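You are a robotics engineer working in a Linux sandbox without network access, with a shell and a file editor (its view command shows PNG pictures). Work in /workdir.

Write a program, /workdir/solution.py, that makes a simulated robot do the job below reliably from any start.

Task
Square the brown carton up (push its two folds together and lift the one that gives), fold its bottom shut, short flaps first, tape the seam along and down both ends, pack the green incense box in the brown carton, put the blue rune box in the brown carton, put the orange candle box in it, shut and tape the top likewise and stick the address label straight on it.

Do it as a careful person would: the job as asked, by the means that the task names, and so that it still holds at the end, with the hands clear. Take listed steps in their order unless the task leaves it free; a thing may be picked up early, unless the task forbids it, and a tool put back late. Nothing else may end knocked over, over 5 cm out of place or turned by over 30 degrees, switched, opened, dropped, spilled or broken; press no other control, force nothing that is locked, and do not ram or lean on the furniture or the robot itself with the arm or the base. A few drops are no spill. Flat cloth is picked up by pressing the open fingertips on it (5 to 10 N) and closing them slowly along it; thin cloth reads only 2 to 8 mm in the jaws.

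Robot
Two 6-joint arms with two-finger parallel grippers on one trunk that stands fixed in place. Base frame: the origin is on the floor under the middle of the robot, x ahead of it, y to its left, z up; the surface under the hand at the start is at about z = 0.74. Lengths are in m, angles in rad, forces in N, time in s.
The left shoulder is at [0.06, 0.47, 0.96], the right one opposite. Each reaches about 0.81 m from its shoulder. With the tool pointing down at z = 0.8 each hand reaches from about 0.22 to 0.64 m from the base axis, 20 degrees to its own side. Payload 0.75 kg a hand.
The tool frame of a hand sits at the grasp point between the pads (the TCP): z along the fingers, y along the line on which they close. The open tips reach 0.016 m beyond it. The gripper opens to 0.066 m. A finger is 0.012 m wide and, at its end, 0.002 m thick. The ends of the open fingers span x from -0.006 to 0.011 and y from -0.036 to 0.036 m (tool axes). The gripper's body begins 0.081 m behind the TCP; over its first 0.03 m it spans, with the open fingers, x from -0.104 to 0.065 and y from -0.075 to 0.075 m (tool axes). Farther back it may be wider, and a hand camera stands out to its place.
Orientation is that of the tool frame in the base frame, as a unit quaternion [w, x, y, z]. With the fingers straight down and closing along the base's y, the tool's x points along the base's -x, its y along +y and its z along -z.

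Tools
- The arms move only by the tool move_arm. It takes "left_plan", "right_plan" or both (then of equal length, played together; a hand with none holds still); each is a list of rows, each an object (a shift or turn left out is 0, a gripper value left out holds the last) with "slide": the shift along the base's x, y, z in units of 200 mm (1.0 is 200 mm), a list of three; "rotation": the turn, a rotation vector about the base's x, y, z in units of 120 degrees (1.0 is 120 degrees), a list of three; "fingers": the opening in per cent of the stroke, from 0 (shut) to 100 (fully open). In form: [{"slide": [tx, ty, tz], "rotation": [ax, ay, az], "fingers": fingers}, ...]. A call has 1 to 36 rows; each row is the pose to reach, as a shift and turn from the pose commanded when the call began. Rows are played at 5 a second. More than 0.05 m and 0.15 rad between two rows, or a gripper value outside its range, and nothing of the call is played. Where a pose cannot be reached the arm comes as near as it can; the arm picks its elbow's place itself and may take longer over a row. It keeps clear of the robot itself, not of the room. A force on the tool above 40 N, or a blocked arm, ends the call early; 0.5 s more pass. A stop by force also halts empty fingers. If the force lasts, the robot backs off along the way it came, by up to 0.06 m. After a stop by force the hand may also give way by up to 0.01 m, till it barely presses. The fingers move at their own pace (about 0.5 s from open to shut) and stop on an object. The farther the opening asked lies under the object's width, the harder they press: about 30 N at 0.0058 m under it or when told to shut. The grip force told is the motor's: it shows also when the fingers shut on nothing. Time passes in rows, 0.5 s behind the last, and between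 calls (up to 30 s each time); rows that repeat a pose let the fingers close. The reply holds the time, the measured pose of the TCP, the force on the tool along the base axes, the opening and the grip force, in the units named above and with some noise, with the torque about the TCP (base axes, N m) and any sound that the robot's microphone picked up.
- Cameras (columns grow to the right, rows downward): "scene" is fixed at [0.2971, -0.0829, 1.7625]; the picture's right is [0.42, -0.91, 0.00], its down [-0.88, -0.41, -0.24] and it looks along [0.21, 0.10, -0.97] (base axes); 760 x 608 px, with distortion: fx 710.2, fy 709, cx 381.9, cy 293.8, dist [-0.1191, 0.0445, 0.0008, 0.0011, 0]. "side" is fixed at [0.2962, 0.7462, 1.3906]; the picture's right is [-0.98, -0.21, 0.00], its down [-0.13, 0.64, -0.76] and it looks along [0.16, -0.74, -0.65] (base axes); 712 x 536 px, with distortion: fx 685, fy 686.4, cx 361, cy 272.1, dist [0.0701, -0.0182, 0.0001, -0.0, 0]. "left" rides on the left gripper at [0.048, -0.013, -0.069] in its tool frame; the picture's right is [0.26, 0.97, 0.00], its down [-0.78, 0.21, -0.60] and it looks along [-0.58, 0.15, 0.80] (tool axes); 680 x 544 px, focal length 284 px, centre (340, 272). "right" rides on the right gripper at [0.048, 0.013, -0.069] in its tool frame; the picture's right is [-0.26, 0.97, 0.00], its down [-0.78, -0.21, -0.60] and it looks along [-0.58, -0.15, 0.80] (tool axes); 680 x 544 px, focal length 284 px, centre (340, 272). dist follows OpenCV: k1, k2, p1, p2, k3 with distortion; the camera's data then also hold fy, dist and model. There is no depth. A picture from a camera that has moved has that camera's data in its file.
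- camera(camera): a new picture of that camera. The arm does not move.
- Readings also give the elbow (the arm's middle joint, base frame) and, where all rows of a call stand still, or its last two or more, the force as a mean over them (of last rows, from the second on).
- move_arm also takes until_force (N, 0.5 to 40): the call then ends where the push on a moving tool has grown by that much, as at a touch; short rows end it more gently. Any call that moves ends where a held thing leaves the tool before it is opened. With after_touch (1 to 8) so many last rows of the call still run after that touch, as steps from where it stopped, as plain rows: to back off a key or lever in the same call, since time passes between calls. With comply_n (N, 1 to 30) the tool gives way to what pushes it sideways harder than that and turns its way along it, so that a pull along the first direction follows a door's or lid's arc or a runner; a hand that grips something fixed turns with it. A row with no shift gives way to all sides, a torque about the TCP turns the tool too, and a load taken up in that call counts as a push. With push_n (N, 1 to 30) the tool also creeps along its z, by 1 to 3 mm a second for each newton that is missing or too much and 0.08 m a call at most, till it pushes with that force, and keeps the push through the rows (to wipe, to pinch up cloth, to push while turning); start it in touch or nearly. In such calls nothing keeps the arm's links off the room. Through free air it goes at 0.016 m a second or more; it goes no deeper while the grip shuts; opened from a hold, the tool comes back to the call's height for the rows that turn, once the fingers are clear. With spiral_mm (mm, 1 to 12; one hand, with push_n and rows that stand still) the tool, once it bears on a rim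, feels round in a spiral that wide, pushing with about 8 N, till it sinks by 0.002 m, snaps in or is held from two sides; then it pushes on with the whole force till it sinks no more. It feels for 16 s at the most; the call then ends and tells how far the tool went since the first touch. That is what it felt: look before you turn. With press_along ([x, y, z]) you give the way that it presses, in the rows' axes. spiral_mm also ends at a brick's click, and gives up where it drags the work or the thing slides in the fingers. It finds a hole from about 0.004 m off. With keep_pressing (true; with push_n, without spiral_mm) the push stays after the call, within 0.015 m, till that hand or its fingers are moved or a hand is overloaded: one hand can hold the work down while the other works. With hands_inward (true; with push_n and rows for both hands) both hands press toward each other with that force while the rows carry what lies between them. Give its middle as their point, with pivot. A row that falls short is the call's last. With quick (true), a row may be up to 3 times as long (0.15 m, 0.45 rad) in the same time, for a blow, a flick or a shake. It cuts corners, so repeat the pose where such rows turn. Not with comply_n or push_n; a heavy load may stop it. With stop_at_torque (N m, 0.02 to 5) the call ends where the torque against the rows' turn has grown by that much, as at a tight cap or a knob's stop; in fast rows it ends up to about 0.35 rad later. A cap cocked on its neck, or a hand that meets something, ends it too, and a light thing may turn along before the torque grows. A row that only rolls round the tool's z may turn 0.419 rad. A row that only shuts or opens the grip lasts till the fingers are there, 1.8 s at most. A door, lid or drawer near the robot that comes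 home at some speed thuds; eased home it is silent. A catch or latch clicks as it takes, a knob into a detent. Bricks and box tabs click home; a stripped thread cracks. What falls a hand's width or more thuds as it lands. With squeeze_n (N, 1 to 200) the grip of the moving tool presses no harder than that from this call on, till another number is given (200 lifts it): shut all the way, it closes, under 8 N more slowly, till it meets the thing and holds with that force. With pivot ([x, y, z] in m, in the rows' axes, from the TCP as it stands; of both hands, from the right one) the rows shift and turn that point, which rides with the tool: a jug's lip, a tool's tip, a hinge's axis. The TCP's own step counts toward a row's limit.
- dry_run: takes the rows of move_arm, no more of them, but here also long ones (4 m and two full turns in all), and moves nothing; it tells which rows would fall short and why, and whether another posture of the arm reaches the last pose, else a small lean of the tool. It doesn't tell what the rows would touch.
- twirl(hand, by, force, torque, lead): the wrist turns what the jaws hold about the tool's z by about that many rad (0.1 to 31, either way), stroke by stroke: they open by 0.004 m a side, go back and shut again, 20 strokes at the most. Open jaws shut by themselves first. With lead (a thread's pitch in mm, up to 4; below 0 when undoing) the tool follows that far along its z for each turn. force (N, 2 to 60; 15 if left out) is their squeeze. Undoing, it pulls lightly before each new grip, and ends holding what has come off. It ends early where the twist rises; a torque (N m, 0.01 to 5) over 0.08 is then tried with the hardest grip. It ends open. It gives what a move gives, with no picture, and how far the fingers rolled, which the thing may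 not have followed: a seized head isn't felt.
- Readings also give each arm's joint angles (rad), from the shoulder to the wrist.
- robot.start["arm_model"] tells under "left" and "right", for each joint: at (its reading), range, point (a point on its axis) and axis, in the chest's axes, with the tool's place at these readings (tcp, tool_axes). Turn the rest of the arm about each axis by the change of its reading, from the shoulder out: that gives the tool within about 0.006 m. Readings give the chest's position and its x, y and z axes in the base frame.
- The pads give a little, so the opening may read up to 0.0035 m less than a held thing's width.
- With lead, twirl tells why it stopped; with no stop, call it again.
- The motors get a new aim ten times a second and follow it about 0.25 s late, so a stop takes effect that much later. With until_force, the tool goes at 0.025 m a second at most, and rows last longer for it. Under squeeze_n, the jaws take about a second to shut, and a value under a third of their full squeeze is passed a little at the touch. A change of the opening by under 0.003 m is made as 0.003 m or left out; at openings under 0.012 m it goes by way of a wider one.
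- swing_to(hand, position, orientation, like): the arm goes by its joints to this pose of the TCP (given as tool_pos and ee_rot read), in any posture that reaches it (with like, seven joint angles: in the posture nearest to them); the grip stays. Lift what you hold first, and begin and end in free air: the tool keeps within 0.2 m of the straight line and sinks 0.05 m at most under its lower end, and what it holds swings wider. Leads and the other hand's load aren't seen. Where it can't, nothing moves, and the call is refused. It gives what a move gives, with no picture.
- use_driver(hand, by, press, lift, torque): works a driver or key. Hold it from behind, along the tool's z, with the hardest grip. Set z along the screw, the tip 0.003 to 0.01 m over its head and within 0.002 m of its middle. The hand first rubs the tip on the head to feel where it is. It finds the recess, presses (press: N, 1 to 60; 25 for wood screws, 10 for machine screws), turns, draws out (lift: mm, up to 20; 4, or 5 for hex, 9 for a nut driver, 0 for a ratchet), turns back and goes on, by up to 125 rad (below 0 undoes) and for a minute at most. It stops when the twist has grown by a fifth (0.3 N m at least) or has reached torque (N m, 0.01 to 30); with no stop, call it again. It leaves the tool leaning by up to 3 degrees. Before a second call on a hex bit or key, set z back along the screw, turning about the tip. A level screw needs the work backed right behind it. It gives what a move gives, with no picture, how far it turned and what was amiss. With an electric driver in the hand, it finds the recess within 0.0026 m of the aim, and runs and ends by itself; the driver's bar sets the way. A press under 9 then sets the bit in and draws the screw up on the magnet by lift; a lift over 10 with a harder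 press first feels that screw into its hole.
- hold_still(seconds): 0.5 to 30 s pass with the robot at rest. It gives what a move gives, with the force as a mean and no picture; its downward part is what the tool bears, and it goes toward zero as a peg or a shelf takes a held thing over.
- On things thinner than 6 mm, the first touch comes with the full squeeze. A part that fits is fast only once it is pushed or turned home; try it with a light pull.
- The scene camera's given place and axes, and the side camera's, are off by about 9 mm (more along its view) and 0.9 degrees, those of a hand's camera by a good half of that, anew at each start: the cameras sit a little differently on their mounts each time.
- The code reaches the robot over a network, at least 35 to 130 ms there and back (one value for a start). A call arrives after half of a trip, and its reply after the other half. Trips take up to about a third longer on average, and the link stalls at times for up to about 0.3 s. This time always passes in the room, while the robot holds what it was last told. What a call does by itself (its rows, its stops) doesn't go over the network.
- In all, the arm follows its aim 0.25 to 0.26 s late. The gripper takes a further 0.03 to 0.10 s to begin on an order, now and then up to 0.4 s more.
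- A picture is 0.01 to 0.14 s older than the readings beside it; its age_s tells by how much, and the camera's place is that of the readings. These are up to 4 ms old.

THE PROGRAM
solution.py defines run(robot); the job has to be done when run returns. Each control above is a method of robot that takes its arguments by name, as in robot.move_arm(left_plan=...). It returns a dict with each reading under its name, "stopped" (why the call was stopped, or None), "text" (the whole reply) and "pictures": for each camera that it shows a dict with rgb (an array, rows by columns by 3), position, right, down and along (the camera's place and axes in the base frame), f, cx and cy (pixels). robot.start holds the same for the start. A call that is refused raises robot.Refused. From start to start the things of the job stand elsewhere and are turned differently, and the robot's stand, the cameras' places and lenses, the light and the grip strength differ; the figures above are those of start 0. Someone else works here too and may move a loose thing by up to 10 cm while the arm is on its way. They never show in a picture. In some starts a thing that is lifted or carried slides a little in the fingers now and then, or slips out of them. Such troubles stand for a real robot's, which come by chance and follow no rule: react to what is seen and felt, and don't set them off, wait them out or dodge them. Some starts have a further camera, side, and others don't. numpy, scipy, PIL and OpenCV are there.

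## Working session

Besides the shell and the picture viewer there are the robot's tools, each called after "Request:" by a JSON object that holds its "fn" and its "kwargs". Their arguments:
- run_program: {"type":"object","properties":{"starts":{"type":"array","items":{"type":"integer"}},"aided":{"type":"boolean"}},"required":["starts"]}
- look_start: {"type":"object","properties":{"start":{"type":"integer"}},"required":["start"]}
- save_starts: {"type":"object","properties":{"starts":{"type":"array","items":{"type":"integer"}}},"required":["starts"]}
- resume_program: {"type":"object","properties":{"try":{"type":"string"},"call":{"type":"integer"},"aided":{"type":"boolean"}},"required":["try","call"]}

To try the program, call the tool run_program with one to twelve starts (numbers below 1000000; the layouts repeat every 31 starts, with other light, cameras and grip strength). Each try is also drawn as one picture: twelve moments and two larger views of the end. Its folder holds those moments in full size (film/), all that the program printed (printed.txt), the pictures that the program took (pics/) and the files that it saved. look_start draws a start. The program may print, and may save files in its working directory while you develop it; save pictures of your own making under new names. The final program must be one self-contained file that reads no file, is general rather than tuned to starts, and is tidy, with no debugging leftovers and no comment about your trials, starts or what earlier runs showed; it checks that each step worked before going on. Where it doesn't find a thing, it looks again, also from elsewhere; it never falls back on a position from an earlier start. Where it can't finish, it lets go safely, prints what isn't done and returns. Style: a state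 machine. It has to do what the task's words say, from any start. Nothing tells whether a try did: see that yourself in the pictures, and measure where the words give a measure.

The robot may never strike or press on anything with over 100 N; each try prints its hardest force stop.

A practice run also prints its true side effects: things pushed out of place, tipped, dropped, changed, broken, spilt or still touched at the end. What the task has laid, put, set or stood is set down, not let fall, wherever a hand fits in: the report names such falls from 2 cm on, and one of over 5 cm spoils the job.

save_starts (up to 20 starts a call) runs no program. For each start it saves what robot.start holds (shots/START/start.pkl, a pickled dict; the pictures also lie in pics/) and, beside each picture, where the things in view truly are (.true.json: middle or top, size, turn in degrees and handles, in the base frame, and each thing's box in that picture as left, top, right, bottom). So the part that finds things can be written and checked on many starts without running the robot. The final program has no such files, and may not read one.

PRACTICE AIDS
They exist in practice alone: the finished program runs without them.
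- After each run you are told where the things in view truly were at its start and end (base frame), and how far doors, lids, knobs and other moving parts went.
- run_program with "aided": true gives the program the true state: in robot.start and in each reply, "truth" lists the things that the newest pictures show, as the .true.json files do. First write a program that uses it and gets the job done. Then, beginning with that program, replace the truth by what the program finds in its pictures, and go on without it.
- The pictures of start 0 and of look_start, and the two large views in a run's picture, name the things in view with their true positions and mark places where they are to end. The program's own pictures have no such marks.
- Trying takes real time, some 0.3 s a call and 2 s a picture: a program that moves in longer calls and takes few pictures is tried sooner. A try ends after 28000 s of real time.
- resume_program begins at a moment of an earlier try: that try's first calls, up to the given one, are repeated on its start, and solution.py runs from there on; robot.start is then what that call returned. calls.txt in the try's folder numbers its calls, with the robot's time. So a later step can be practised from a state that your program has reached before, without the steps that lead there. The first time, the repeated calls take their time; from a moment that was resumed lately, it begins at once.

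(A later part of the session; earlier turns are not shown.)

Request:
{"fn": "run_program", "kwargs": {"starts": [93,67,69,71,74,77,81,42], "aided": true}}

```text
start 93: the program ran to its end; ended at 1336 s after 707 calls; force stops 0; side effects: order gun is still touched; picture: runs/082_start93/film.png
truly, at the start (base frame, m): brown carton middle [0.465, 0.085, 0.742], turned -90.0 degrees; green incense box middle [0.509, 0.244, 0.762], turned 0.0 degrees; brown carton inside top [0.42, 0.085, 0.818], turned -90.0 degrees; blue rune box middle [0.422, -0.314, 0.765], turned -114.0 degrees; orange candle box middle [0.521, -0.332, 0.774], turned -103.0 degrees; address label middle [0.516, 0.379, 0.824], turned -3.0 degrees; brown carton left bottom flap middle [0.38, 0.12, 0.748], turned to 0.0 degrees (shut 90.0, open 0.0); brown carton left wall middle [0.465, 0.12, 0.748], turned to 2.0 degrees (shut 90.0, open 0.0); brown carton front bottom flap middle [0.376, 0.085, 0.742], turned to 0.0 degrees (shut 90.0, open 0.0); brown carton left top flap middle [0.55, 0.12, 0.748], turned to 0.0 degrees (shut 90.0, open 0.0); brown carton back bottom flap middle [0.376, -0.065, 0.751], turned to 0.0 degrees (shut 90.0, open 0.0); brown carton front top flap middle [0.554, 0.085, 0.742], turned to 0.0 degrees (shut 90.0, open 0.0); order board middle [0.514, 0.344, 0.744], turned -3.0 degrees; brown carton back wall middle [0.465, -0.065, 0.751], turned to 178.0 degrees (shut 90.0, open 0.0); label feeder middle [0.517, 0.405, 0.786], turned -3.0 degrees; brown carton back top flap middle [0.554, -0.065, 0.751], turned to 0.0 degrees (shut 90.0, open 0.0)
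truly, at the end (base frame, m): brown carton middle [0.54, -0.028, 0.792], turned -58.0 degrees; green incense box middle [0.437, -0.094, 0.76], turned -57.0 degrees; brown carton inside top [0.475, -0.068, 0.748], turned -58.0 degrees; blue rune box middle [0.518, -0.1, 0.763], turned -59.0 degrees; orange candle box middle [0.473, -0.018, 0.772], turned 33.0 degrees; address label middle [0.516, 0.379, 0.824], turned -3.0 degrees; red tape gun middle [0.513, -0.268, 1.044], turned 98.0 degrees; brown carton left top flap middle [0.436, -0.006, 0.842], turned to 86.5 degrees (shut 90.0, open 0.0); brown carton left wall middle [0.416, 0.027, 0.792], turned to 89.9 degrees (shut 90.0, open 0.0); brown carton front top flap middle [0.561, -0.015, 0.872], turned to -40.4 degrees (shut 90.0, open 0.0); brown carton back top flap middle [0.433, -0.094, 0.87], turned to 45.5 degrees (shut 90.0, open 0.0); brown carton right top flap middle [0.514, -0.131, 0.841], turned to 86.6 degrees (shut 90.0, open 0.0); brown carton left bottom flap middle [0.436, -0.006, 0.746], turned to 89.7 degrees (shut 90.0, open 0.0); brown carton right wall middle [0.533, -0.164, 0.792], turned to 89.9 degrees (shut 90.0, open 0.0); brown carton back wall middle [0.409, -0.109, 0.793], turned to 90.1 degrees (shut 90.0, open 0.0); brown carton front bottom flap middle [0.508, -0.048, 0.742], turned to 90.0 degrees (shut 90.0, open 0.0)
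truly, parts that move: brown carton left bottom flap turns from 90 (shut) to 0 (open) degrees: 0 at the start, -21.4 to 90 on the way, 89.7 at the end; brown carton left wall turns from 90 (shut) to 0 (open) degrees: 2 at the start, 2 to 108.6 on the way, 89.9 at the end; brown carton front bottom flap turns from 90 (shut) to 0 (open) degrees: 0 at the start, -1.5 to 90.3 on the way, 90 at the end; brown carton left top flap turns from 90 (shut) to 0 (open) degrees: 0 at the start, -41.9 to 104.6 on the way, 86.5 at the end; brown carton back bottom flap turns from 90 (shut) to 0 (open) degrees: 0 at the start, -0.1 to 90.3 on the way, 89.9 at the end; brown carton front top flap turns from 90 (shut) to 0 (open) degrees: 0 at the start, -74.7 to 2.6 on the way, -40.4 at the end; brown carton back wall turns from 90 (shut) to 0 (open) degrees: 178 at the start, 71.4 to 178 on the way, 90.1 at the end; brown carton back top flap turns from 90 (shut) to 0 (open) degrees: 0 at the start, -40.4 to 90.4 on the way, 45.5 at the end
Trouble as I tried to tape the seam: the brown carton is not where it was

start 67: the program ran to its end; ended at 1165 s after 560 calls; force stops 0; side effects: none; picture: runs/082_start67/film.png
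truly, at the start (base frame, m): brown carton middle [0.481, 0.077, 0.742], turned -90.0 degrees; green incense box middle [0.415, 0.385, 0.762], turned -87.0 degrees; brown carton inside top [0.437, 0.077, 0.818], turned -90.0 degrees; blue rune box middle [0.721, -0.392, 0.765], turned 105.0 degrees; orange candle box middle [0.633, -0.441, 0.774], turned 116.0 degrees; address label middle [0.55, 0.385, 0.824], turned -90.0 degrees; brown carton left bottom flap middle [0.396, 0.113, 0.748], turned to 0.0 degrees (shut 90.0, open 0.0); brown carton back bottom flap middle [0.392, -0.072, 0.751], turned to 0.0 degrees (shut 90.0, open 0.0); brown carton front bottom flap middle [0.392, 0.077, 0.742], turned to 0.0 degrees (shut 90.0, open 0.0); brown carton left wall middle [0.481, 0.112, 0.748], turned to 2.0 degrees (shut 90.0, open 0.0); brown carton back wall middle [0.481, -0.073, 0.751], turned to 178.0 degrees (shut 90.0, open 0.0); brown carton left top flap middle [0.566, 0.112, 0.748], turned to 0.0 degrees (shut 90.0, open 0.0); brown carton front top flap middle [0.57, 0.077, 0.742], turned to 0.0 degrees (shut 90.0, open 0.0); order board middle [0.515, 0.385, 0.744], turned -90.0 degrees; label feeder middle [0.576, 0.385, 0.786], turned -90.0 degrees; brown carton back top flap middle [0.57, -0.073, 0.751], turned to 0.0 degrees (shut 90.0, open 0.0)
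truly, at the end (base frame, m): brown carton middle [0.502, -0.011, 0.792], turned -93.0 degrees; green incense box middle [0.415, 0.385, 0.762], turned -87.0 degrees; brown carton inside top [0.426, -0.007, 0.748], turned -93.0 degrees; blue rune box middle [0.721, -0.392, 0.765], turned 105.0 degrees; orange candle box middle [0.633, -0.441, 0.774], turned 116.0 degrees; address label middle [0.55, 0.385, 0.824], turned -90.0 degrees; brown carton left top flap middle [0.432, 0.129, 0.868], turned to -41.6 degrees (shut 90.0, open 0.0); brown carton front top flap middle [0.525, -0.012, 0.873], turned to -37.3 degrees (shut 90.0, open 0.0); brown carton left wall middle [0.431, 0.104, 0.792], turned to 89.5 degrees (shut 90.0, open 0.0); brown carton back top flap middle [0.325, -0.003, 0.873], turned to -38.8 degrees (shut 90.0, open 0.0); brown carton left bottom flap middle [0.429, 0.066, 0.745], turned to 89.8 degrees (shut 90.0, open 0.0); brown carton front bottom flap middle [0.464, -0.009, 0.742], turned to 90.1 degrees (shut 90.0, open 0.0); brown carton back wall middle [0.349, -0.004, 0.792], turned to 90.5 degrees (shut 90.0, open 0.0); brown carton back bottom flap middle [0.387, -0.006, 0.742], turned to 90.0 degrees (shut 90.0, open 0.0); brown carton right top flap middle [0.419, -0.144, 0.868], turned to -41.1 degrees (shut 90.0, open 0.0); brown carton right wall middle [0.42, -0.119, 0.792], turned to 89.5 degrees (shut 90.0, open 0.0)
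truly, parts that move: brown carton left bottom flap turns from 90 (shut) to 0 (open) degrees: 0 at the start, -20.7 to 93.3 on the way, 89.8 at the end; brown carton back bottom flap turns from 90 (shut) to 0 (open) degrees: 0 at the start, -1.3 to 90.3 on the way, 90 at the end; brown carton front bottom flap turns from 90 (shut) to 0 (open) degrees: 0 at the start, -1.4 to 90.3 on the way, 90.1 at the end; brown carton left wall turns from 90 (shut) to 0 (open) degrees: 2 at the start, 2 to 108.7 on the way, 89.5 at the end; brown carton back wall turns from 90 (shut) to 0 (open) degrees: 178 at the start, 71.3 to 178 on the way, 90.5 at the end; brown carton left top flap turns from 90 (shut) to 0 (open) degrees: 0 at the start, -41.6 to 0.9 on the way, -41.6 at the end; brown carton front top flap turns from 90 (shut) to 0 (open) degrees: 0 at the start, -37.3 to 4.1 on the way, -37.3 at the end; brown carton back top flap turns from 90 (shut) to 0 (open) degrees: 0 at the start, -38.9 to 6.4 on the way, -38.8 at the end
Trouble as I tried to pick a box up: the green incense box is not to be seen
Trouble as I tried to pick a box up: the green incense box is not to be seen
Trouble as I tried to pick a box up: the green incense box is not to be seen
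Trouble as I tried to pick a box up: the green incense box is not to be seen
Trouble as I tried to pick a box up: the green incense box is not to be seen

start 69: the program did not end by itself; ended at 80 s after 50 calls; force stops 0; side effects: none; picture: runs/082_start69/film.png
truly, at the start (base frame, m): brown carton middle [0.453, 0.033, 0.742], turned -84.0 degrees; green incense box middle [0.6, 0.308, 0.762], turned 84.0 degrees; brown carton inside top [0.409, 0.028, 0.818], turned -84.0 degrees; blue rune box middle [0.663, -0.436, 0.765], turned 105.0 degrees; orange candle box middle [0.575, -0.485, 0.774], turned 116.0 degrees; address label middle [0.466, 0.328, 0.824], turned 81.0 degrees; label feeder middle [0.441, 0.332, 0.786], turned 81.0 degrees; brown carton left bottom flap middle [0.365, 0.059, 0.748], turned to 0.0 degrees (shut 90.0, open 0.0); brown carton left wall middle [0.449, 0.068, 0.748], turned to 2.0 degrees (shut 90.0, open 0.0); brown carton front bottom flap middle [0.365, 0.023, 0.742], turned to 0.0 degrees (shut 90.0, open 0.0); brown carton left top flap middle [0.534, 0.077, 0.748], turned to 0.0 degrees (shut 90.0, open 0.0); order board middle [0.501, 0.323, 0.744], turned 81.0 degrees; brown carton front top flap middle [0.542, 0.042, 0.742], turned to 0.0 degrees (shut 90.0, open 0.0); brown carton back bottom flap middle [0.381, -0.126, 0.751], turned to 0.0 degrees (shut 90.0, open 0.0); brown carton back wall middle [0.469, -0.116, 0.751], turned to 178.0 degrees (shut 90.0, open 0.0); red tape gun middle [0.506, -0.355, 0.778], turned -150.0 degrees
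truly, at the end (base frame, m): brown carton middle [0.453, 0.033, 0.742], turned -84.0 degrees; green incense box middle [0.6, 0.308, 0.762], turned 84.0 degrees; brown carton inside top [0.409, 0.028, 0.818], turned -84.0 degrees; blue rune box middle [0.663, -0.436, 0.765], turned 105.0 degrees; orange candle box middle [0.575, -0.485, 0.774], turned 116.0 degrees; address label middle [0.466, 0.328, 0.824], turned 81.0 degrees; brown carton back bottom flap middle [0.381, -0.126, 0.751], turned to 0.0 degrees (shut 90.0, open 0.0); brown carton right bottom flap middle [0.389, -0.16, 0.744], turned to -0.0 degrees (shut 90.0, open 0.0); label feeder middle [0.441, 0.332, 0.786], turned 81.0 degrees; brown carton left bottom flap middle [0.365, 0.059, 0.748], turned to 0.0 degrees (shut 90.0, open 0.0); brown carton front bottom flap middle [0.365, 0.023, 0.742], turned to 0.0 degrees (shut 90.0, open 0.0); brown carton back wall middle [0.469, -0.116, 0.751], turned to 178.0 degrees (shut 90.0, open 0.0); brown carton left wall middle [0.449, 0.068, 0.748], turned to 2.0 degrees (shut 90.0, open 0.0); red tape gun middle [0.506, -0.355, 0.778], turned -150.0 degrees; order board middle [0.501, 0.323, 0.744], turned 81.0 degrees
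truly, parts that move: brown carton left bottom flap turns from 90 (shut) to 0 (open) degrees: 0 at the start, 0 to 0 on the way, 0 at the end; brown carton left wall turns from 90 (shut) to 0 (open) degrees: 2 at the start, 2 to 2 on the way, 2 at the end; brown carton front bottom flap turns from 90 (shut) to 0 (open) degrees: 0 at the start, 0 to 0 on the way, 0 at the end; brown carton left top flap turns from 90 (shut) to 0 (open) degrees: 0 at the start, 0 to 0 on the way, 0 at the end; brown carton front top flap turns from 90 (shut) to 0 (open) degrees: 0 at the start, 0 to 0 on the way, 0 at the end; brown carton back bottom flap turns from 90 (shut) to 0 (open) degrees: 0 at the start, 0 to 0 on the way, 0 at the end; brown carton back wall turns from 90 (shut) to 0 (open) degrees: 178 at the start, 178 to 178 on the way, 178 at the end; brown carton back top flap turns from 90 (shut) to 0 (open) degrees: 0 at the start, 0 to 0 on the way, 0 at the end

start 71: the program ran to its end; ended at 365 s after 192 calls; force stops 0; side effects: none; picture: runs/082_start71/film.png
truly, at the start (base frame, m): brown carton middle [0.44, 0.048, 0.742], turned -79.0 degrees; green incense box middle [0.534, 0.221, 0.762], turned 1.0 degrees; brown carton inside top [0.396, 0.04, 0.818], turned -79.0 degrees; blue rune box middle [0.595, -0.504, 0.765], turned 80.0 degrees; orange candle box middle [0.494, -0.509, 0.774], turned 91.0 degrees; address label middle [0.539, 0.356, 0.824], turned -2.0 degrees; brown carton left wall middle [0.433, 0.083, 0.748], turned to 2.0 degrees (shut 90.0, open 0.0); brown carton left bottom flap middle [0.35, 0.066, 0.748], turned to 0.0 degrees (shut 90.0, open 0.0); brown carton front bottom flap middle [0.353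, 0.031, 0.742], turned to 0.0 degrees (shut 90.0, open 0.0); brown carton left top flap middle [0.517, 0.099, 0.748], turned to 0.0 degrees (shut 90.0, open 0.0); brown carton front top flap middle [0.527, 0.066, 0.742], turned to 0.0 degrees (shut 90.0, open 0.0); order board middle [0.538, 0.321, 0.744], turned -2.0 degrees; brown carton back wall middle [0.469, -0.099, 0.751], turned to 178.0 degrees (shut 90.0, open 0.0); label feeder middle [0.54, 0.382, 0.786], turned -2.0 degrees; brown carton back bottom flap middle [0.382, -0.116, 0.751], turned to 0.0 degrees (shut 90.0, open 0.0); brown carton right bottom flap middle [0.393, -0.15, 0.744], turned to -0.0 degrees (shut 90.0, open 0.0)
truly, at the end (base frame, m): brown carton middle [0.336, 0.015, 0.866], turned -89.0 degrees; green incense box middle [0.534, 0.221, 0.762], turned 1.0 degrees; brown carton inside top [0.413, 0.017, 0.911], turned -89.0 degrees; blue rune box middle [0.595, -0.504, 0.765], turned 80.0 degrees; orange candle box middle [0.494, -0.509, 0.774], turned 91.0 degrees; address label middle [0.539, 0.356, 0.824], turned -2.0 degrees; brown carton right bottom flap middle [0.415, -0.067, 0.935], turned to 54.9 degrees (shut 90.0, open 0.0); brown carton left bottom flap middle [0.41, 0.091, 0.929], turned to 65.2 degrees (shut 90.0, open 0.0); brown carton front bottom flap middle [0.335, 0.015, 0.955], turned to -0.8 degrees (shut 90.0, open 0.0); brown carton left wall middle [0.411, 0.126, 0.866], turned to 87.8 degrees (shut 90.0, open 0.0); brown carton right wall middle [0.415, -0.098, 0.866], turned to 87.8 degrees (shut 90.0, open 0.0); brown carton back bottom flap middle [0.491, 0.013, 0.955], turned to -1.4 degrees (shut 90.0, open 0.0); brown carton left top flap middle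 [0.411, 0.126, 0.782], turned to 0.0 degrees (shut 90.0, open 0.0); brown carton right top flap middle [0.415, -0.098, 0.782], turned to -0.0 degrees (shut 90.0, open 0.0); brown carton back wall middle [0.49, 0.013, 0.866], turned to 92.2 degrees (shut 90.0, open 0.0); red tape gun middle [0.489, -0.362, 0.778], turned -175.0 degrees
truly, parts that move: brown carton left wall turns from 90 (shut) to 0 (open) degrees: 2 at the start, 2 to 109 on the way, 87.8 at the end; brown carton left bottom flap turns from 90 (shut) to 0 (open) degrees: 0 at the start, -21 to 79.5 on the way, 65.2 at the end; brown carton front bottom flap turns from 90 (shut) to 0 (open) degrees: 0 at the start, -1.5 to 0.8 on the way, -0.8 at the end; brown carton left top flap turns from 90 (shut) to 0 (open) degrees: 0 at the start, 0 to 0 on the way, 0 at the end; brown carton front top flap turns from 90 (shut) to 0 (open) degrees: 0 at the start, -0.4 to 0.6 on the way, -0.4 at the end; brown carton back wall turns from 90 (shut) to 0 (open) degrees: 178 at the start, 71 to 178 on the way, 92.2 at the end; brown carton back bottom flap turns from 90 (shut) to 0 (open) degrees: 0 at the start, -1.5 to 0 on the way, -1.4 at the end; brown carton right bottom flap turns from 90 (shut) to 0 (open) degrees: -0 at the start, -20.4 to 76.4 on the way, 54.9 at the end
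Trouble as I tried to square the carton: the carton has stayed flat

start 74: the program ran to its end; ended at 1566 s after 710 calls; force stops 0; side effects: none; picture: runs/082_start74/film.png
truly, at the start (base frame, m): green incense box middle [0.43, 0.415, 0.762], turned -179.0 degrees; brown carton inside top [0.377, 0.035, 0.818], turned -88.0 degrees; blue rune box middle [0.604, -0.456, 0.765], turned 91.0 degrees; orange candle box middle [0.507, -0.482, 0.774], turned 102.0 degrees; address label middle [0.425, 0.28, 0.824], turned 178.0 degrees; brown carton left bottom flap middle [0.336, 0.069, 0.748], turned to 0.0 degrees (shut 90.0, open 0.0); brown carton left wall middle [0.42, 0.071, 0.748], turned to 2.0 degrees (shut 90.0, open 0.0); label feeder middle [0.424, 0.254, 0.786], turned 178.0 degrees; brown carton front bottom flap middle [0.333, 0.034, 0.742], turned to 0.0 degrees (shut 90.0, open 0.0); brown carton left top flap middle [0.505, 0.074, 0.748], turned to 0.0 degrees (shut 90.0, open 0.0); brown carton front top flap middle [0.51, 0.039, 0.742], turned to 0.0 degrees (shut 90.0, open 0.0); brown carton back bottom flap middle [0.337, -0.116, 0.751], turned to 0.0 degrees (shut 90.0, open 0.0); order board middle [0.426, 0.315, 0.744], turned 178.0 degrees; brown carton right bottom flap middle [0.341, -0.151, 0.744], turned to -0.0 degrees (shut 90.0, open 0.0); brown carton back wall middle [0.425, -0.114, 0.751], turned to 178.0 degrees (shut 90.0, open 0.0); brown carton right wall middle [0.426, -0.149, 0.744], turned to 2.0 degrees (shut 90.0, open 0.0)
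truly, at the end (base frame, m): brown carton middle [0.515, -0.022, 0.792], turned -56.0 degrees; green incense box middle [0.42, -0.101, 0.76], turned 120.0 degrees; brown carton inside top [0.451, -0.065, 0.748], turned -56.0 degrees; blue rune box middle [0.496, -0.092, 0.763], turned -56.0 degrees; orange candle box middle [0.446, -0.014, 0.772], turned -147.0 degrees; address label middle [0.473, -0.049, 0.845], turned -146.0 degrees; brown carton back top flap middle [0.42, -0.088, 0.843], turned to 89.9 degrees (shut 90.0, open 0.0); brown carton back wall middle [0.388, -0.109, 0.792], turned to 90.8 degrees (shut 90.0, open 0.0); label feeder middle [0.425, 0.254, 0.786], turned 178.0 degrees; brown carton left wall middle [0.389, 0.027, 0.792], turned to 89.2 degrees (shut 90.0, open 0.0); brown carton left top flap middle [0.411, -0.004, 0.839], turned to 89.9 degrees (shut 90.0, open 0.0); brown carton right top flap middle [0.492, -0.127, 0.839], turned to 89.9 degrees (shut 90.0, open 0.0); red tape gun middle [0.459, -0.341, 0.778], turned -163.0 degrees; order board middle [0.427, 0.315, 0.744], turned 178.0 degrees; brown carton back bottom flap middle [0.42, -0.088, 0.742], turned to 90.0 degrees (shut 90.0, open 0.0); brown carton front top flap middle [0.483, -0.043, 0.843], turned to 90.2 degrees (shut 90.0, open 0.0)
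truly, parts that move: brown carton left bottom flap turns from 90 (shut) to 0 (open) degrees: 0 at the start, -21.8 to 92.3 on the way, 89.7 at the end; brown carton left wall turns from 90 (shut) to 0 (open) degrees: 2 at the start, 2 to 109.2 on the way, 89.2 at the end; brown carton front bottom flap turns from 90 (shut) to 0 (open) degrees: 0 at the start, -1.5 to 90.3 on the way, 90 at the end; brown carton left top flap turns from 90 (shut) to 0 (open) degrees: 0 at the start, -42.7 to 90 on the way, 89.9 at the end; brown carton front top flap turns from 90 (shut) to 0 (open) degrees: 0 at the start, -71.6 to 90.3 on the way, 90.2 at the end; brown carton back bottom flap turns from 90 (shut) to 0 (open) degrees: 0 at the start, -0.5 to 90.3 on the way, 90 at the end; brown carton right bottom flap turns from 90 (shut) to 0 (open) degrees: -0 at the start, -23.1 to 99.8 on the way, 89.7 at the end; brown carton back wall turns from 90 (shut) to 0 (open) degrees: 178 at the start, 70.8 to 178 on the way, 90.8 at the end
The job is done.

start 77: the program ran to its end; ended at 380 s after 195 calls; force stops 0; side effects: none; picture: runs/082_start77/film.png
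truly, at the start (base frame, m): brown carton middle [0.415, 0.035, 0.742], turned -90.0 degrees; green incense box middle [0.54, 0.415, 0.762], turned 178.0 degrees; brown carton inside top [0.37, 0.035, 0.818], turned -90.0 degrees; blue rune box middle [0.52, -0.302, 0.765], turned -173.0 degrees; orange candle box middle [0.556, -0.397, 0.774], turned -162.0 degrees; address label middle [0.528, 0.28, 0.824], turned 175.0 degrees; label feeder middle [0.525, 0.254, 0.786], turned 175.0 degrees; brown carton left wall middle [0.415, 0.07, 0.748], turned to 2.0 degrees (shut 90.0, open 0.0); brown carton left bottom flap middle [0.33, 0.07, 0.748], turned to 0.0 degrees (shut 90.0, open 0.0); brown carton front bottom flap middle [0.326, 0.035, 0.742], turned to 0.0 degrees (shut 90.0, open 0.0); brown carton left top flap middle [0.5, 0.07, 0.748], turned to 0.0 degrees (shut 90.0, open 0.0); brown carton back bottom flap middle [0.326, -0.115, 0.751], turned to 0.0 degrees (shut 90.0, open 0.0); order board middle [0.531, 0.315, 0.744], turned 175.0 degrees; brown carton front top flap middle [0.504, 0.035, 0.742], turned to 0.0 degrees (shut 90.0, open 0.0); brown carton back wall middle [0.415, -0.115, 0.751], turned to 178.0 degrees (shut 90.0, open 0.0); brown carton back top flap middle [0.504, -0.115, 0.751], turned to 0.0 degrees (shut 90.0, open 0.0)
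truly, at the end (base frame, m): brown carton middle [0.344, 0.002, 0.866], turned -89.0 degrees; green incense box middle [0.54, 0.415, 0.762], turned 178.0 degrees; brown carton inside top [0.42, 0.003, 0.911], turned -89.0 degrees; blue rune box middle [0.52, -0.302, 0.765], turned -173.0 degrees; orange candle box middle [0.556, -0.397, 0.774], turned -162.0 degrees; address label middle [0.528, 0.28, 0.824], turned 175.0 degrees; brown carton left bottom flap middle [0.418, 0.076, 0.928], turned to 66.4 degrees (shut 90.0, open 0.0); brown carton right bottom flap middle [0.423, -0.081, 0.935], turned to 54.4 degrees (shut 90.0, open 0.0); brown carton front bottom flap middle [0.344, 0.002, 0.955], turned to 0.5 degrees (shut 90.0, open 0.0); brown carton left wall middle [0.419, 0.111, 0.866], turned to 87.4 degrees (shut 90.0, open 0.0); brown carton right wall middle [0.422, -0.112, 0.866], turned to 87.4 degrees (shut 90.0, open 0.0); brown carton back bottom flap middle [0.497, -0.003, 0.955], turned to 0.6 degrees (shut 90.0, open 0.0); brown carton left top flap middle [0.419, 0.111, 0.782], turned to 0.0 degrees (shut 90.0, open 0.0); brown carton right top flap middle [0.422, -0.112, 0.782], turned to 0.0 degrees (shut 90.0, open 0.0); brown carton back wall middle [0.497, -0.003, 0.866], turned to 92.6 degrees (shut 90.0, open 0.0); label feeder middle [0.525, 0.254, 0.786], turned 175.0 degrees
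truly, parts that move: brown carton left wall turns from 90 (shut) to 0 (open) degrees: 2 at the start, 2 to 110.7 on the way, 87.4 at the end; brown carton left bottom flap turns from 90 (shut) to 0 (open) degrees: 0 at the start, -20.7 to 82.7 on the way, 66.4 at the end; brown carton front bottom flap turns from 90 (shut) to 0 (open) degrees: 0 at the start, -1 to 1.1 on the way, 0.5 at the end; brown carton left top flap turns from 90 (shut) to 0 (open) degrees: 0 at the start, 0 to 0 on the way, 0 at the end; brown carton back bottom flap turns from 90 (shut) to 0 (open) degrees: 0 at the start, -1.4 to 0.6 on the way, 0.6 at the end; brown carton front top flap turns from 90 (shut) to 0 (open) degrees: 0 at the start, -0.2 to 1.7 on the way, 1.7 at the end; brown carton back wall turns from 90 (shut) to 0 (open) degrees: 178 at the start, 69.3 to 178 on the way, 92.6 at the end; brown carton back top flap turns from 90 (shut) to 0 (open) degrees: 0 at the start, 0 to 1.9 on the way, 0.8 at the end

start 81: the program ran to its end; ended at 1353 s after 633 calls; force stops 0; side effects: none; picture: runs/082_start81/film.png
truly, at the start (base frame, m): green incense box middle [0.657, 0.283, 0.762], turned 75.0 degrees; brown carton inside top [0.459, 0.05, 0.818], turned -91.0 degrees; blue rune box middle [0.435, -0.33, 0.765], turned -93.0 degrees; orange candle box middle [0.534, -0.312, 0.774], turned -82.0 degrees; address label middle [0.529, 0.326, 0.824], turned 72.0 degrees; brown carton back bottom flap middle [0.413, -0.099, 0.751], turned to 0.0 degrees (shut 90.0, open 0.0); brown carton right bottom flap middle [0.417, -0.135, 0.744], turned to -0.0 degrees (shut 90.0, open 0.0); brown carton back wall middle [0.502, -0.1, 0.751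], turned to 178.0 degrees (shut 90.0, open 0.0); brown carton right wall middle [0.502, -0.136, 0.744], turned to 2.0 degrees (shut 90.0, open 0.0); brown carton front bottom flap middle [0.415, 0.05, 0.742], turned to 0.0 degrees (shut 90.0, open 0.0); brown carton left bottom flap middle [0.419, 0.086, 0.748], turned to 0.0 degrees (shut 90.0, open 0.0); brown carton right top flap middle [0.587, -0.136, 0.744], turned to -0.0 degrees (shut 90.0, open 0.0); brown carton back top flap middle [0.591, -0.101, 0.751], turned to 0.0 degrees (shut 90.0, open 0.0); brown carton left wall middle [0.504, 0.085, 0.748], turned to 2.0 degrees (shut 90.0, open 0.0); label feeder middle [0.504, 0.334, 0.786], turned 72.0 degrees; brown carton front top flap middle [0.592, 0.049, 0.742], turned to 0.0 degrees (shut 90.0, open 0.0)
truly, at the end (base frame, m): brown carton middle [0.51, -0.003, 0.792], turned -93.0 degrees; green incense box middle [0.589, 0.298, 0.762], turned 90.0 degrees; brown carton inside top [0.434, 0.002, 0.748], turned -93.0 degrees; blue rune box middle [0.435, -0.33, 0.765], turned -93.0 degrees; orange candle box middle [0.534, -0.312, 0.774], turned -82.0 degrees; address label middle [0.529, 0.326, 0.824], turned 72.0 degrees; brown carton left top flap middle [0.442, 0.139, 0.868], turned to -41.9 degrees (shut 90.0, open 0.0); brown carton front top flap middle [0.535, -0.005, 0.872], turned to -39.9 degrees (shut 90.0, open 0.0); brown carton left wall middle [0.44, 0.113, 0.792], turned to 90.0 degrees (shut 90.0, open 0.0); brown carton back top flap middle [0.333, 0.008, 0.872], turned to -39.6 degrees (shut 90.0, open 0.0); brown carton left bottom flap middle [0.438, 0.075, 0.745], turned to 89.8 degrees (shut 90.0, open 0.0); brown carton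 front bottom flap middle [0.472, -0.001, 0.742], turned to 90.1 degrees (shut 90.0, open 0.0); red tape gun middle [0.557, -0.452, 0.778], turned 19.0 degrees; brown carton back wall middle [0.357, 0.006, 0.792], turned to 90.0 degrees (shut 90.0, open 0.0); label feeder middle [0.504, 0.334, 0.786], turned 72.0 degrees; brown carton back bottom flap middle [0.395, 0.004, 0.742], turned to 90.0 degrees (shut 90.0, open 0.0)
truly, parts that move: brown carton back bottom flap turns from 90 (shut) to 0 (open) degrees: 0 at the start, -1.4 to 90.3 on the way, 90 at the end; brown carton right bottom flap turns from 90 (shut) to 0 (open) degrees: -0 at the start, -22.4 to 100.5 on the way, 89.8 at the end; brown carton back wall turns from 90 (shut) to 0 (open) degrees: 178 at the start, 70.6 to 178 on the way, 90 at the end; brown carton right wall turns from 90 (shut) to 0 (open) degrees: 2 at the start, 2 to 109.4 on the way, 90 at the end; brown carton front bottom flap turns from 90 (shut) to 0 (open) degrees: 0 at the start, -1.5 to 90.3 on the way, 90.1 at the end; brown carton left bottom flap turns from 90 (shut) to 0 (open) degrees: 0 at the start, -21.9 to 97.4 on the way, 89.8 at the end; brown carton right top flap turns from 90 (shut) to 0 (open) degrees: -0 at the start, -41.6 to 0.8 on the way, -41.6 at the end; brown carton back top flap turns from 90 (shut) to 0 (open) degrees: 0 at the start, -39.7 to 7.6 on the way, -39.6 at the end
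Trouble as I tried to take the tape gun: stopped in row 5 (right hand): the held thing left the tool; the commanded pose is now the measured one
Trouble as I tried to pick a box up: the green incense box is not where it was
Trouble as I tried to pick a box up: the green incense box is not to be seen
Trouble as I tried to pick a box up: the green incense box is not to be seen
Trouble as I tried to pick a box up: the green incense box is not to be seen

start 42: the program ran to its end; ended at 561 s after 298 calls; force stops 0; side effects: none; picture: runs/082_start42/film.png
truly, at the start (base frame, m): brown carton middle [0.492, 0.033, 0.742], turned -91.0 degrees; green incense box middle [0.415, 0.285, 0.762], turned -87.0 degrees; brown carton inside top [0.447, 0.034, 0.818], turned -91.0 degrees; blue rune box middle [0.485, -0.582, 0.765], turned 2.0 degrees; orange candle box middle [0.458, -0.484, 0.774], turned 13.0 degrees; address label middle [0.55, 0.285, 0.824], turned -90.0 degrees; brown carton left bottom flap middle [0.407, 0.07, 0.748], turned to 0.0 degrees (shut 90.0, open 0.0); brown carton front bottom flap middle [0.403, 0.035, 0.742], turned to 0.0 degrees (shut 90.0, open 0.0); brown carton left wall middle [0.492, 0.069, 0.748], turned to 2.0 degrees (shut 90.0, open 0.0); order board middle [0.515, 0.285, 0.744], turned -90.0 degrees; brown carton left top flap middle [0.577, 0.068, 0.748], turned to 0.0 degrees (shut 90.0, open 0.0); label feeder middle [0.576, 0.285, 0.786], turned -90.0 degrees; brown carton back bottom flap middle [0.401, -0.115, 0.751], turned to 0.0 degrees (shut 90.0, open 0.0); brown carton front top flap middle [0.58, 0.032, 0.742], turned to 0.0 degrees (shut 90.0, open 0.0); brown carton back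 wall middle [0.49, -0.116, 0.751], turned to 178.0 degrees (shut 90.0, open 0.0); brown carton back top flap middle [0.579, -0.118, 0.751], turned to 0.0 degrees (shut 90.0, open 0.0)
truly, at the end (base frame, m): brown carton middle [0.393, -0.016, 0.866], turned -44.0 degrees; green incense box middle [0.415, 0.285, 0.762], turned -87.0 degrees; brown carton inside top [0.447, 0.039, 0.911], turned -44.0 degrees; blue rune box middle [0.485, -0.582, 0.765], turned 2.0 degrees; orange candle box middle [0.458, -0.484, 0.774], turned 13.0 degrees; address label middle [0.55, 0.285, 0.824], turned -90.0 degrees; brown carton left bottom flap middle [0.388, 0.081, 0.951], turned to 1.9 degrees (shut 90.0, open 0.0); brown carton front bottom flap middle [0.393, -0.017, 0.955], turned to -0.2 degrees (shut 90.0, open 0.0); brown carton left wall middle [0.388, 0.082, 0.866], turned to 58.6 degrees (shut 90.0, open 0.0); brown carton back bottom flap middle [0.541, 0.024, 0.955], turned to -0.5 degrees (shut 90.0, open 0.0); brown carton right bottom flap middle [0.546, -0.073, 0.951], turned to 3.6 degrees (shut 90.0, open 0.0); brown carton left top flap middle [0.388, 0.082, 0.782], turned to 0.0 degrees (shut 90.0, open 0.0); brown carton back wall middle [0.541, 0.024, 0.866], turned to 121.4 degrees (shut 90.0, open 0.0); brown carton right wall middle [0.547, -0.075, 0.866], turned to 58.6 degrees (shut 90.0, open 0.0); brown carton front top flap middle [0.393, -0.016, 0.778], turned to -0.2 degrees (shut 90.0, open 0.0); brown carton back top flap middle [0.541, 0.023, 0.778], turned to 0.8 degrees (shut 90.0, open 0.0)
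truly, parts that move: brown carton left bottom flap turns from 90 (shut) to 0 (open) degrees: 0 at the start, -21.8 to 1.9 on the way, 1.9 at the end; brown carton front bottom flap turns from 90 (shut) to 0 (open) degrees: 0 at the start, -1.2 to 1.1 on the way, -0.2 at the end; brown carton left wall turns from 90 (shut) to 0 (open) degrees: 2 at the start, 2 to 109.6 on the way, 58.6 at the end; brown carton left top flap turns from 90 (shut) to 0 (open) degrees: 0 at the start, 0 to 0 on the way, 0 at the end; brown carton back bottom flap turns from 90 (shut) to 0 (open) degrees: 0 at the start, -1.2 to 0 on the way, -0.5 at the end; brown carton front top flap turns from 90 (shut) to 0 (open) degrees: 0 at the start, -1 to 0.4 on the way, -0.2 at the end; brown carton back wall turns from 90 (shut) to 0 (open) degrees: 178 at the start, 70.4 to 178 on the way, 121.4 at the end; brown carton back top flap turns from 90 (shut) to 0 (open) degrees: 0 at the start, 0 to 1.1 on the way, 0.8 at the end
Trouble as I tried to square the carton: the carton has stayed flat
Trouble as I tried to fold the short flaps: the carton is not as expected
```

```bash
cd /workdir; for s in 71 77 42 69; do echo == $s; grep -v "^    " runs/082_start$s/log.txt | cut -c1-190 | head -16; tail -3 runs/082_start$s/printed.txt | cut -c1-200; done; tail -3 runs/082_start69/calls.txt
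```

```text
== 71
0 SURVEY M (462,-24,818) h101 2 0 0 0 0 | T d(7,1,-0) dh-0.1 tilt0 2 0 -0 0 0 / 0 -0 0 0
50 SQUARE TROUBLE #71 the carton has stayed flat ['square'] cf0.87 feel(-1,-1) last0.87 M (461,-24,818) h101 2 0 0 0 0 | T d(4,23,-0) dh-3.8 tilt0 2 0 -0 0 0 / 0 -0 0 0
71 RECOVER M (463,-45,818) h105 2 0 0 0 0 | T d(7,2,-0) dh-0.0 tilt0 2 0 -0 0 0 / 0 -0 0 0
78 LINE_UP cf0.99 w1.00 M (456,-27,818) h97 2 0 0 0 0 | T d(7,2,-0) dh-0.2 tilt0 2 0 -0 0 0 / 0 -0 0 0
90 SQUARE cf0.87 feel(-1,-1) w0.96 M (455,-37,818) h97 78 0 0 0 0 | T d(7,1,-0) dh-0.0 tilt0 77 0 -0 0 0 / 0 -0 0 0
117 STAND cf0.85 w0.95 M (420,-0,866) h91 86 -9 -8 1 1 | T d(8,2,-0) dh0.0 tilt0 86 -8 -8 1 0 / 0 -0 0 0
136 SHORT_FLAPS cf0.93 w0.85 M (421,3,866) h90 86 63 50 1 1 | T d(8,1,-0) dh-0.5 tilt0 88 63 50 -1 -2 / 0 -0 1 1
151 SHORT_FLAPS cf0.86 w0.86 M (420,9,866) h90 86 65 52 1 1 | T d(7,0,0) dh-0.2 tilt0 87 65 53 -2 -2 / 0 -0 0 1
165 SHORT_FLAPS cf0.85 w0.87 M (419,10,866) h91 86 65 55 1 1 | T d(8,0,-0) dh-0.4 tilt0 87 65 54 -0 -1 / 0 -0 1 1
179 SHORT_FLAPS cf0.87 w0.86 M (420,15,866) h91 86 65 56 1 1 | T d(7,1,-0) dh-0.2 tilt0 88 65 55 -1 -1 / 0 -0 -0 1
calls 192 cpu 71
Trouble as I tried to square the carton: the carton has stayed flat
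== 77
0 SURVEY M (417,-38,818) h90 2 0 0 0 0 | T d(2,2,-0) dh0.1 tilt0 2 0 0 0 0 / 0 -0 0 0
60 LINE_UP cf0.84 w1.00 M (454,-24,818) h98 2 0 0 0 0 | T d(2,2,-0) dh0.1 tilt0 2 0 0 0 0 / 0 -0 0 0
74 SQUARE cf0.90 feel(-0,0) w0.96 M (459,-76,818) h98 78 0 0 0 0 | T d(2,2,-0) dh-0.0 tilt0 78 0 0 0 0 / 0 0 0 0
103 STAND cf0.78 w0.96 M (431,2,866) h94 85 -10 -9 -1 -0 | T d(3,1,-0) dh-0.1 tilt0 85 -9 -9 1 0 / 0 0 0 -0
125 SHORT_FLAPS cf0.95 w0.86 M (432,2,866) h92 85 58 17 -1 -0 | T d(3,4,-0) dh0.2 tilt0 87 56 50 0 0 / 0 0 2 1
140 SHORT_FLAPS cf0.74 w0.78 M (434,13,866) h92 85 71 15 -1 -0 | T d(3,5,-0) dh-0.0 tilt0 88 63 52 -1 -1 / 0 0 -0 1
154 SHORT_FLAPS cf0.72 w0.83 M (437,23,866) h92 85 77 14 -1 -0 | T d(3,5,-0) dh0.1 tilt0 88 66 54 -1 -1 / 0 0 0 1
168 SHORT_FLAPS cf0.68 w0.89 M (439,23,866) h91 85 76 54 -1 -0 | T d(3,4,0) dh0.3 tilt0 88 83 54 1 1 / 0 0 1 2
182 TURN cf0.80 w0.90 M (423,4,866) h91 85 76 54 -1 -0 | T d(3,4,0) dh0.3 tilt0 87 66 54 0 1 / 0 0 2 1
calls 195 cpu 86
== 42
0 SURVEY M (490,-35,818) h90 2 0 0 0 0 | T d(-0,6,-0) dh0.8 tilt0 2 0 -0 0 0 / 0 -0 0 0
50 LINE_UP cf0.98 w0.94 M (468,-49,818) h91 2 0 0 0 0 | T d(-1,7,-0) dh0.6 tilt0 2 0 -0 0 0 / 0 -0 0 0
64 SQUARE TROUBLE #85 the carton has stayed flat ['square'] cf0.86 feel(2,2) last0.86 M (468,-48,818) h91 2 0 0 0 0 | T d(2,37,-0) dh-3.1 tilt0 2 0 0 0 -0 / 0 0 0 0
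85 RECOVER M (464,-81,818) h97 2 0 0 0 0 | T d(-1,7,-0) dh0.8 tilt0 2 0 0 0 -0 / 0 0 0 0
92 LINE_UP cf0.92 w0.95 M (469,-52,818) h91 2 0 0 0 0 | T d(-1,7,-0) dh0.7 tilt0 2 0 0 0 -0 / 0 0 0 0
106 SQUARE cf0.84 feel(2,2) w0.92 M (470,-65,818) h92 78 0 0 0 0 | T d(-0,7,-0) dh0.8 tilt0 77 0 0 0 -0 / 0 0 0 0
134 STAND cf0.76 w0.92 M (434,1,866) h90 85 -7 -9 -0 1 | T d(-2,7,-0) dh0.1 tilt0 83 -9 -9 1 -0 / 0 0 0 0
156 SHORT_FLAPS TROUBLE #171 the carton is not as expected ['fold_short_flaps', 'watch'] cf0.90 last0.16 M (433,-1,866) h90 85 73 73 -0 1 | T d(-0,-3,-0) dh-83.2 tilt0 56 2 4 -0 -0 / 0 0 -0 
171 RECOVER M (432,7,866) h175 56 2 1 0 -1 | T d(-1,5,-0) dh2.1 tilt0 56 2 4 -0 -0 / 0 -1 -0 1
180 TURN cf0.83 w0.81 M (431,25,866) h166 56 2 1 0 -1 | T d(-0,8,-0) dh2.0 tilt0 60 2 4 -0 -0 / 0 -1 -0 1
196 TURN cf0.79 w0.82 M (432,29,866) h166 56 2 1 0 -1 | T d(0,7,-0) dh2.1 tilt0 60 2 4 -0 -0 / 0 -1 -0 1
211 TURN cf0.79 w0.37 M (433,31,866) h164 56 2 1 0 -1 | T d(0,7,-0) dh2.1 tilt0 60 2 4 -0 -0 / 0 -1 -1 1
226 TURN cf0.76 w0.80 M (434,32,866) h161 56 2 1 0 -1 | T d(0,8,-0) dh1.9 tilt0 60 2 4 -0 -0 / 0 -1 -0 1
241 TURN cf0.78 w0.82 M (476,17,866) h147 56 2 1 0 -1 | T d(1,8,-0) dh2.1 tilt0 60 2 4 -0 -0 / 0 -1 -1 1
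256 TURN cf0.75 w0.83 M (478,20,866) h146 56 2 1 0 -1 | T d(1,8,-0) dh2.1 tilt0 59 2 4 -0 -0 / 0 -1 -0 1
271 TURN cf0.80 w0.87 M (476,17,866) h141 56 2 1 0 -1 | T d(0,8,-0) dh1.9 tilt0 59 2 4 -0 -0 / 0 -1 -0 1
Trouble as I tried to square the carton: the carton has stayed flat
Trouble as I tried to fold the short flaps: the carton is not as expected
== 69
48 77.5 s camera
49 80.1 s move_arm
50 80.2 s camera
```

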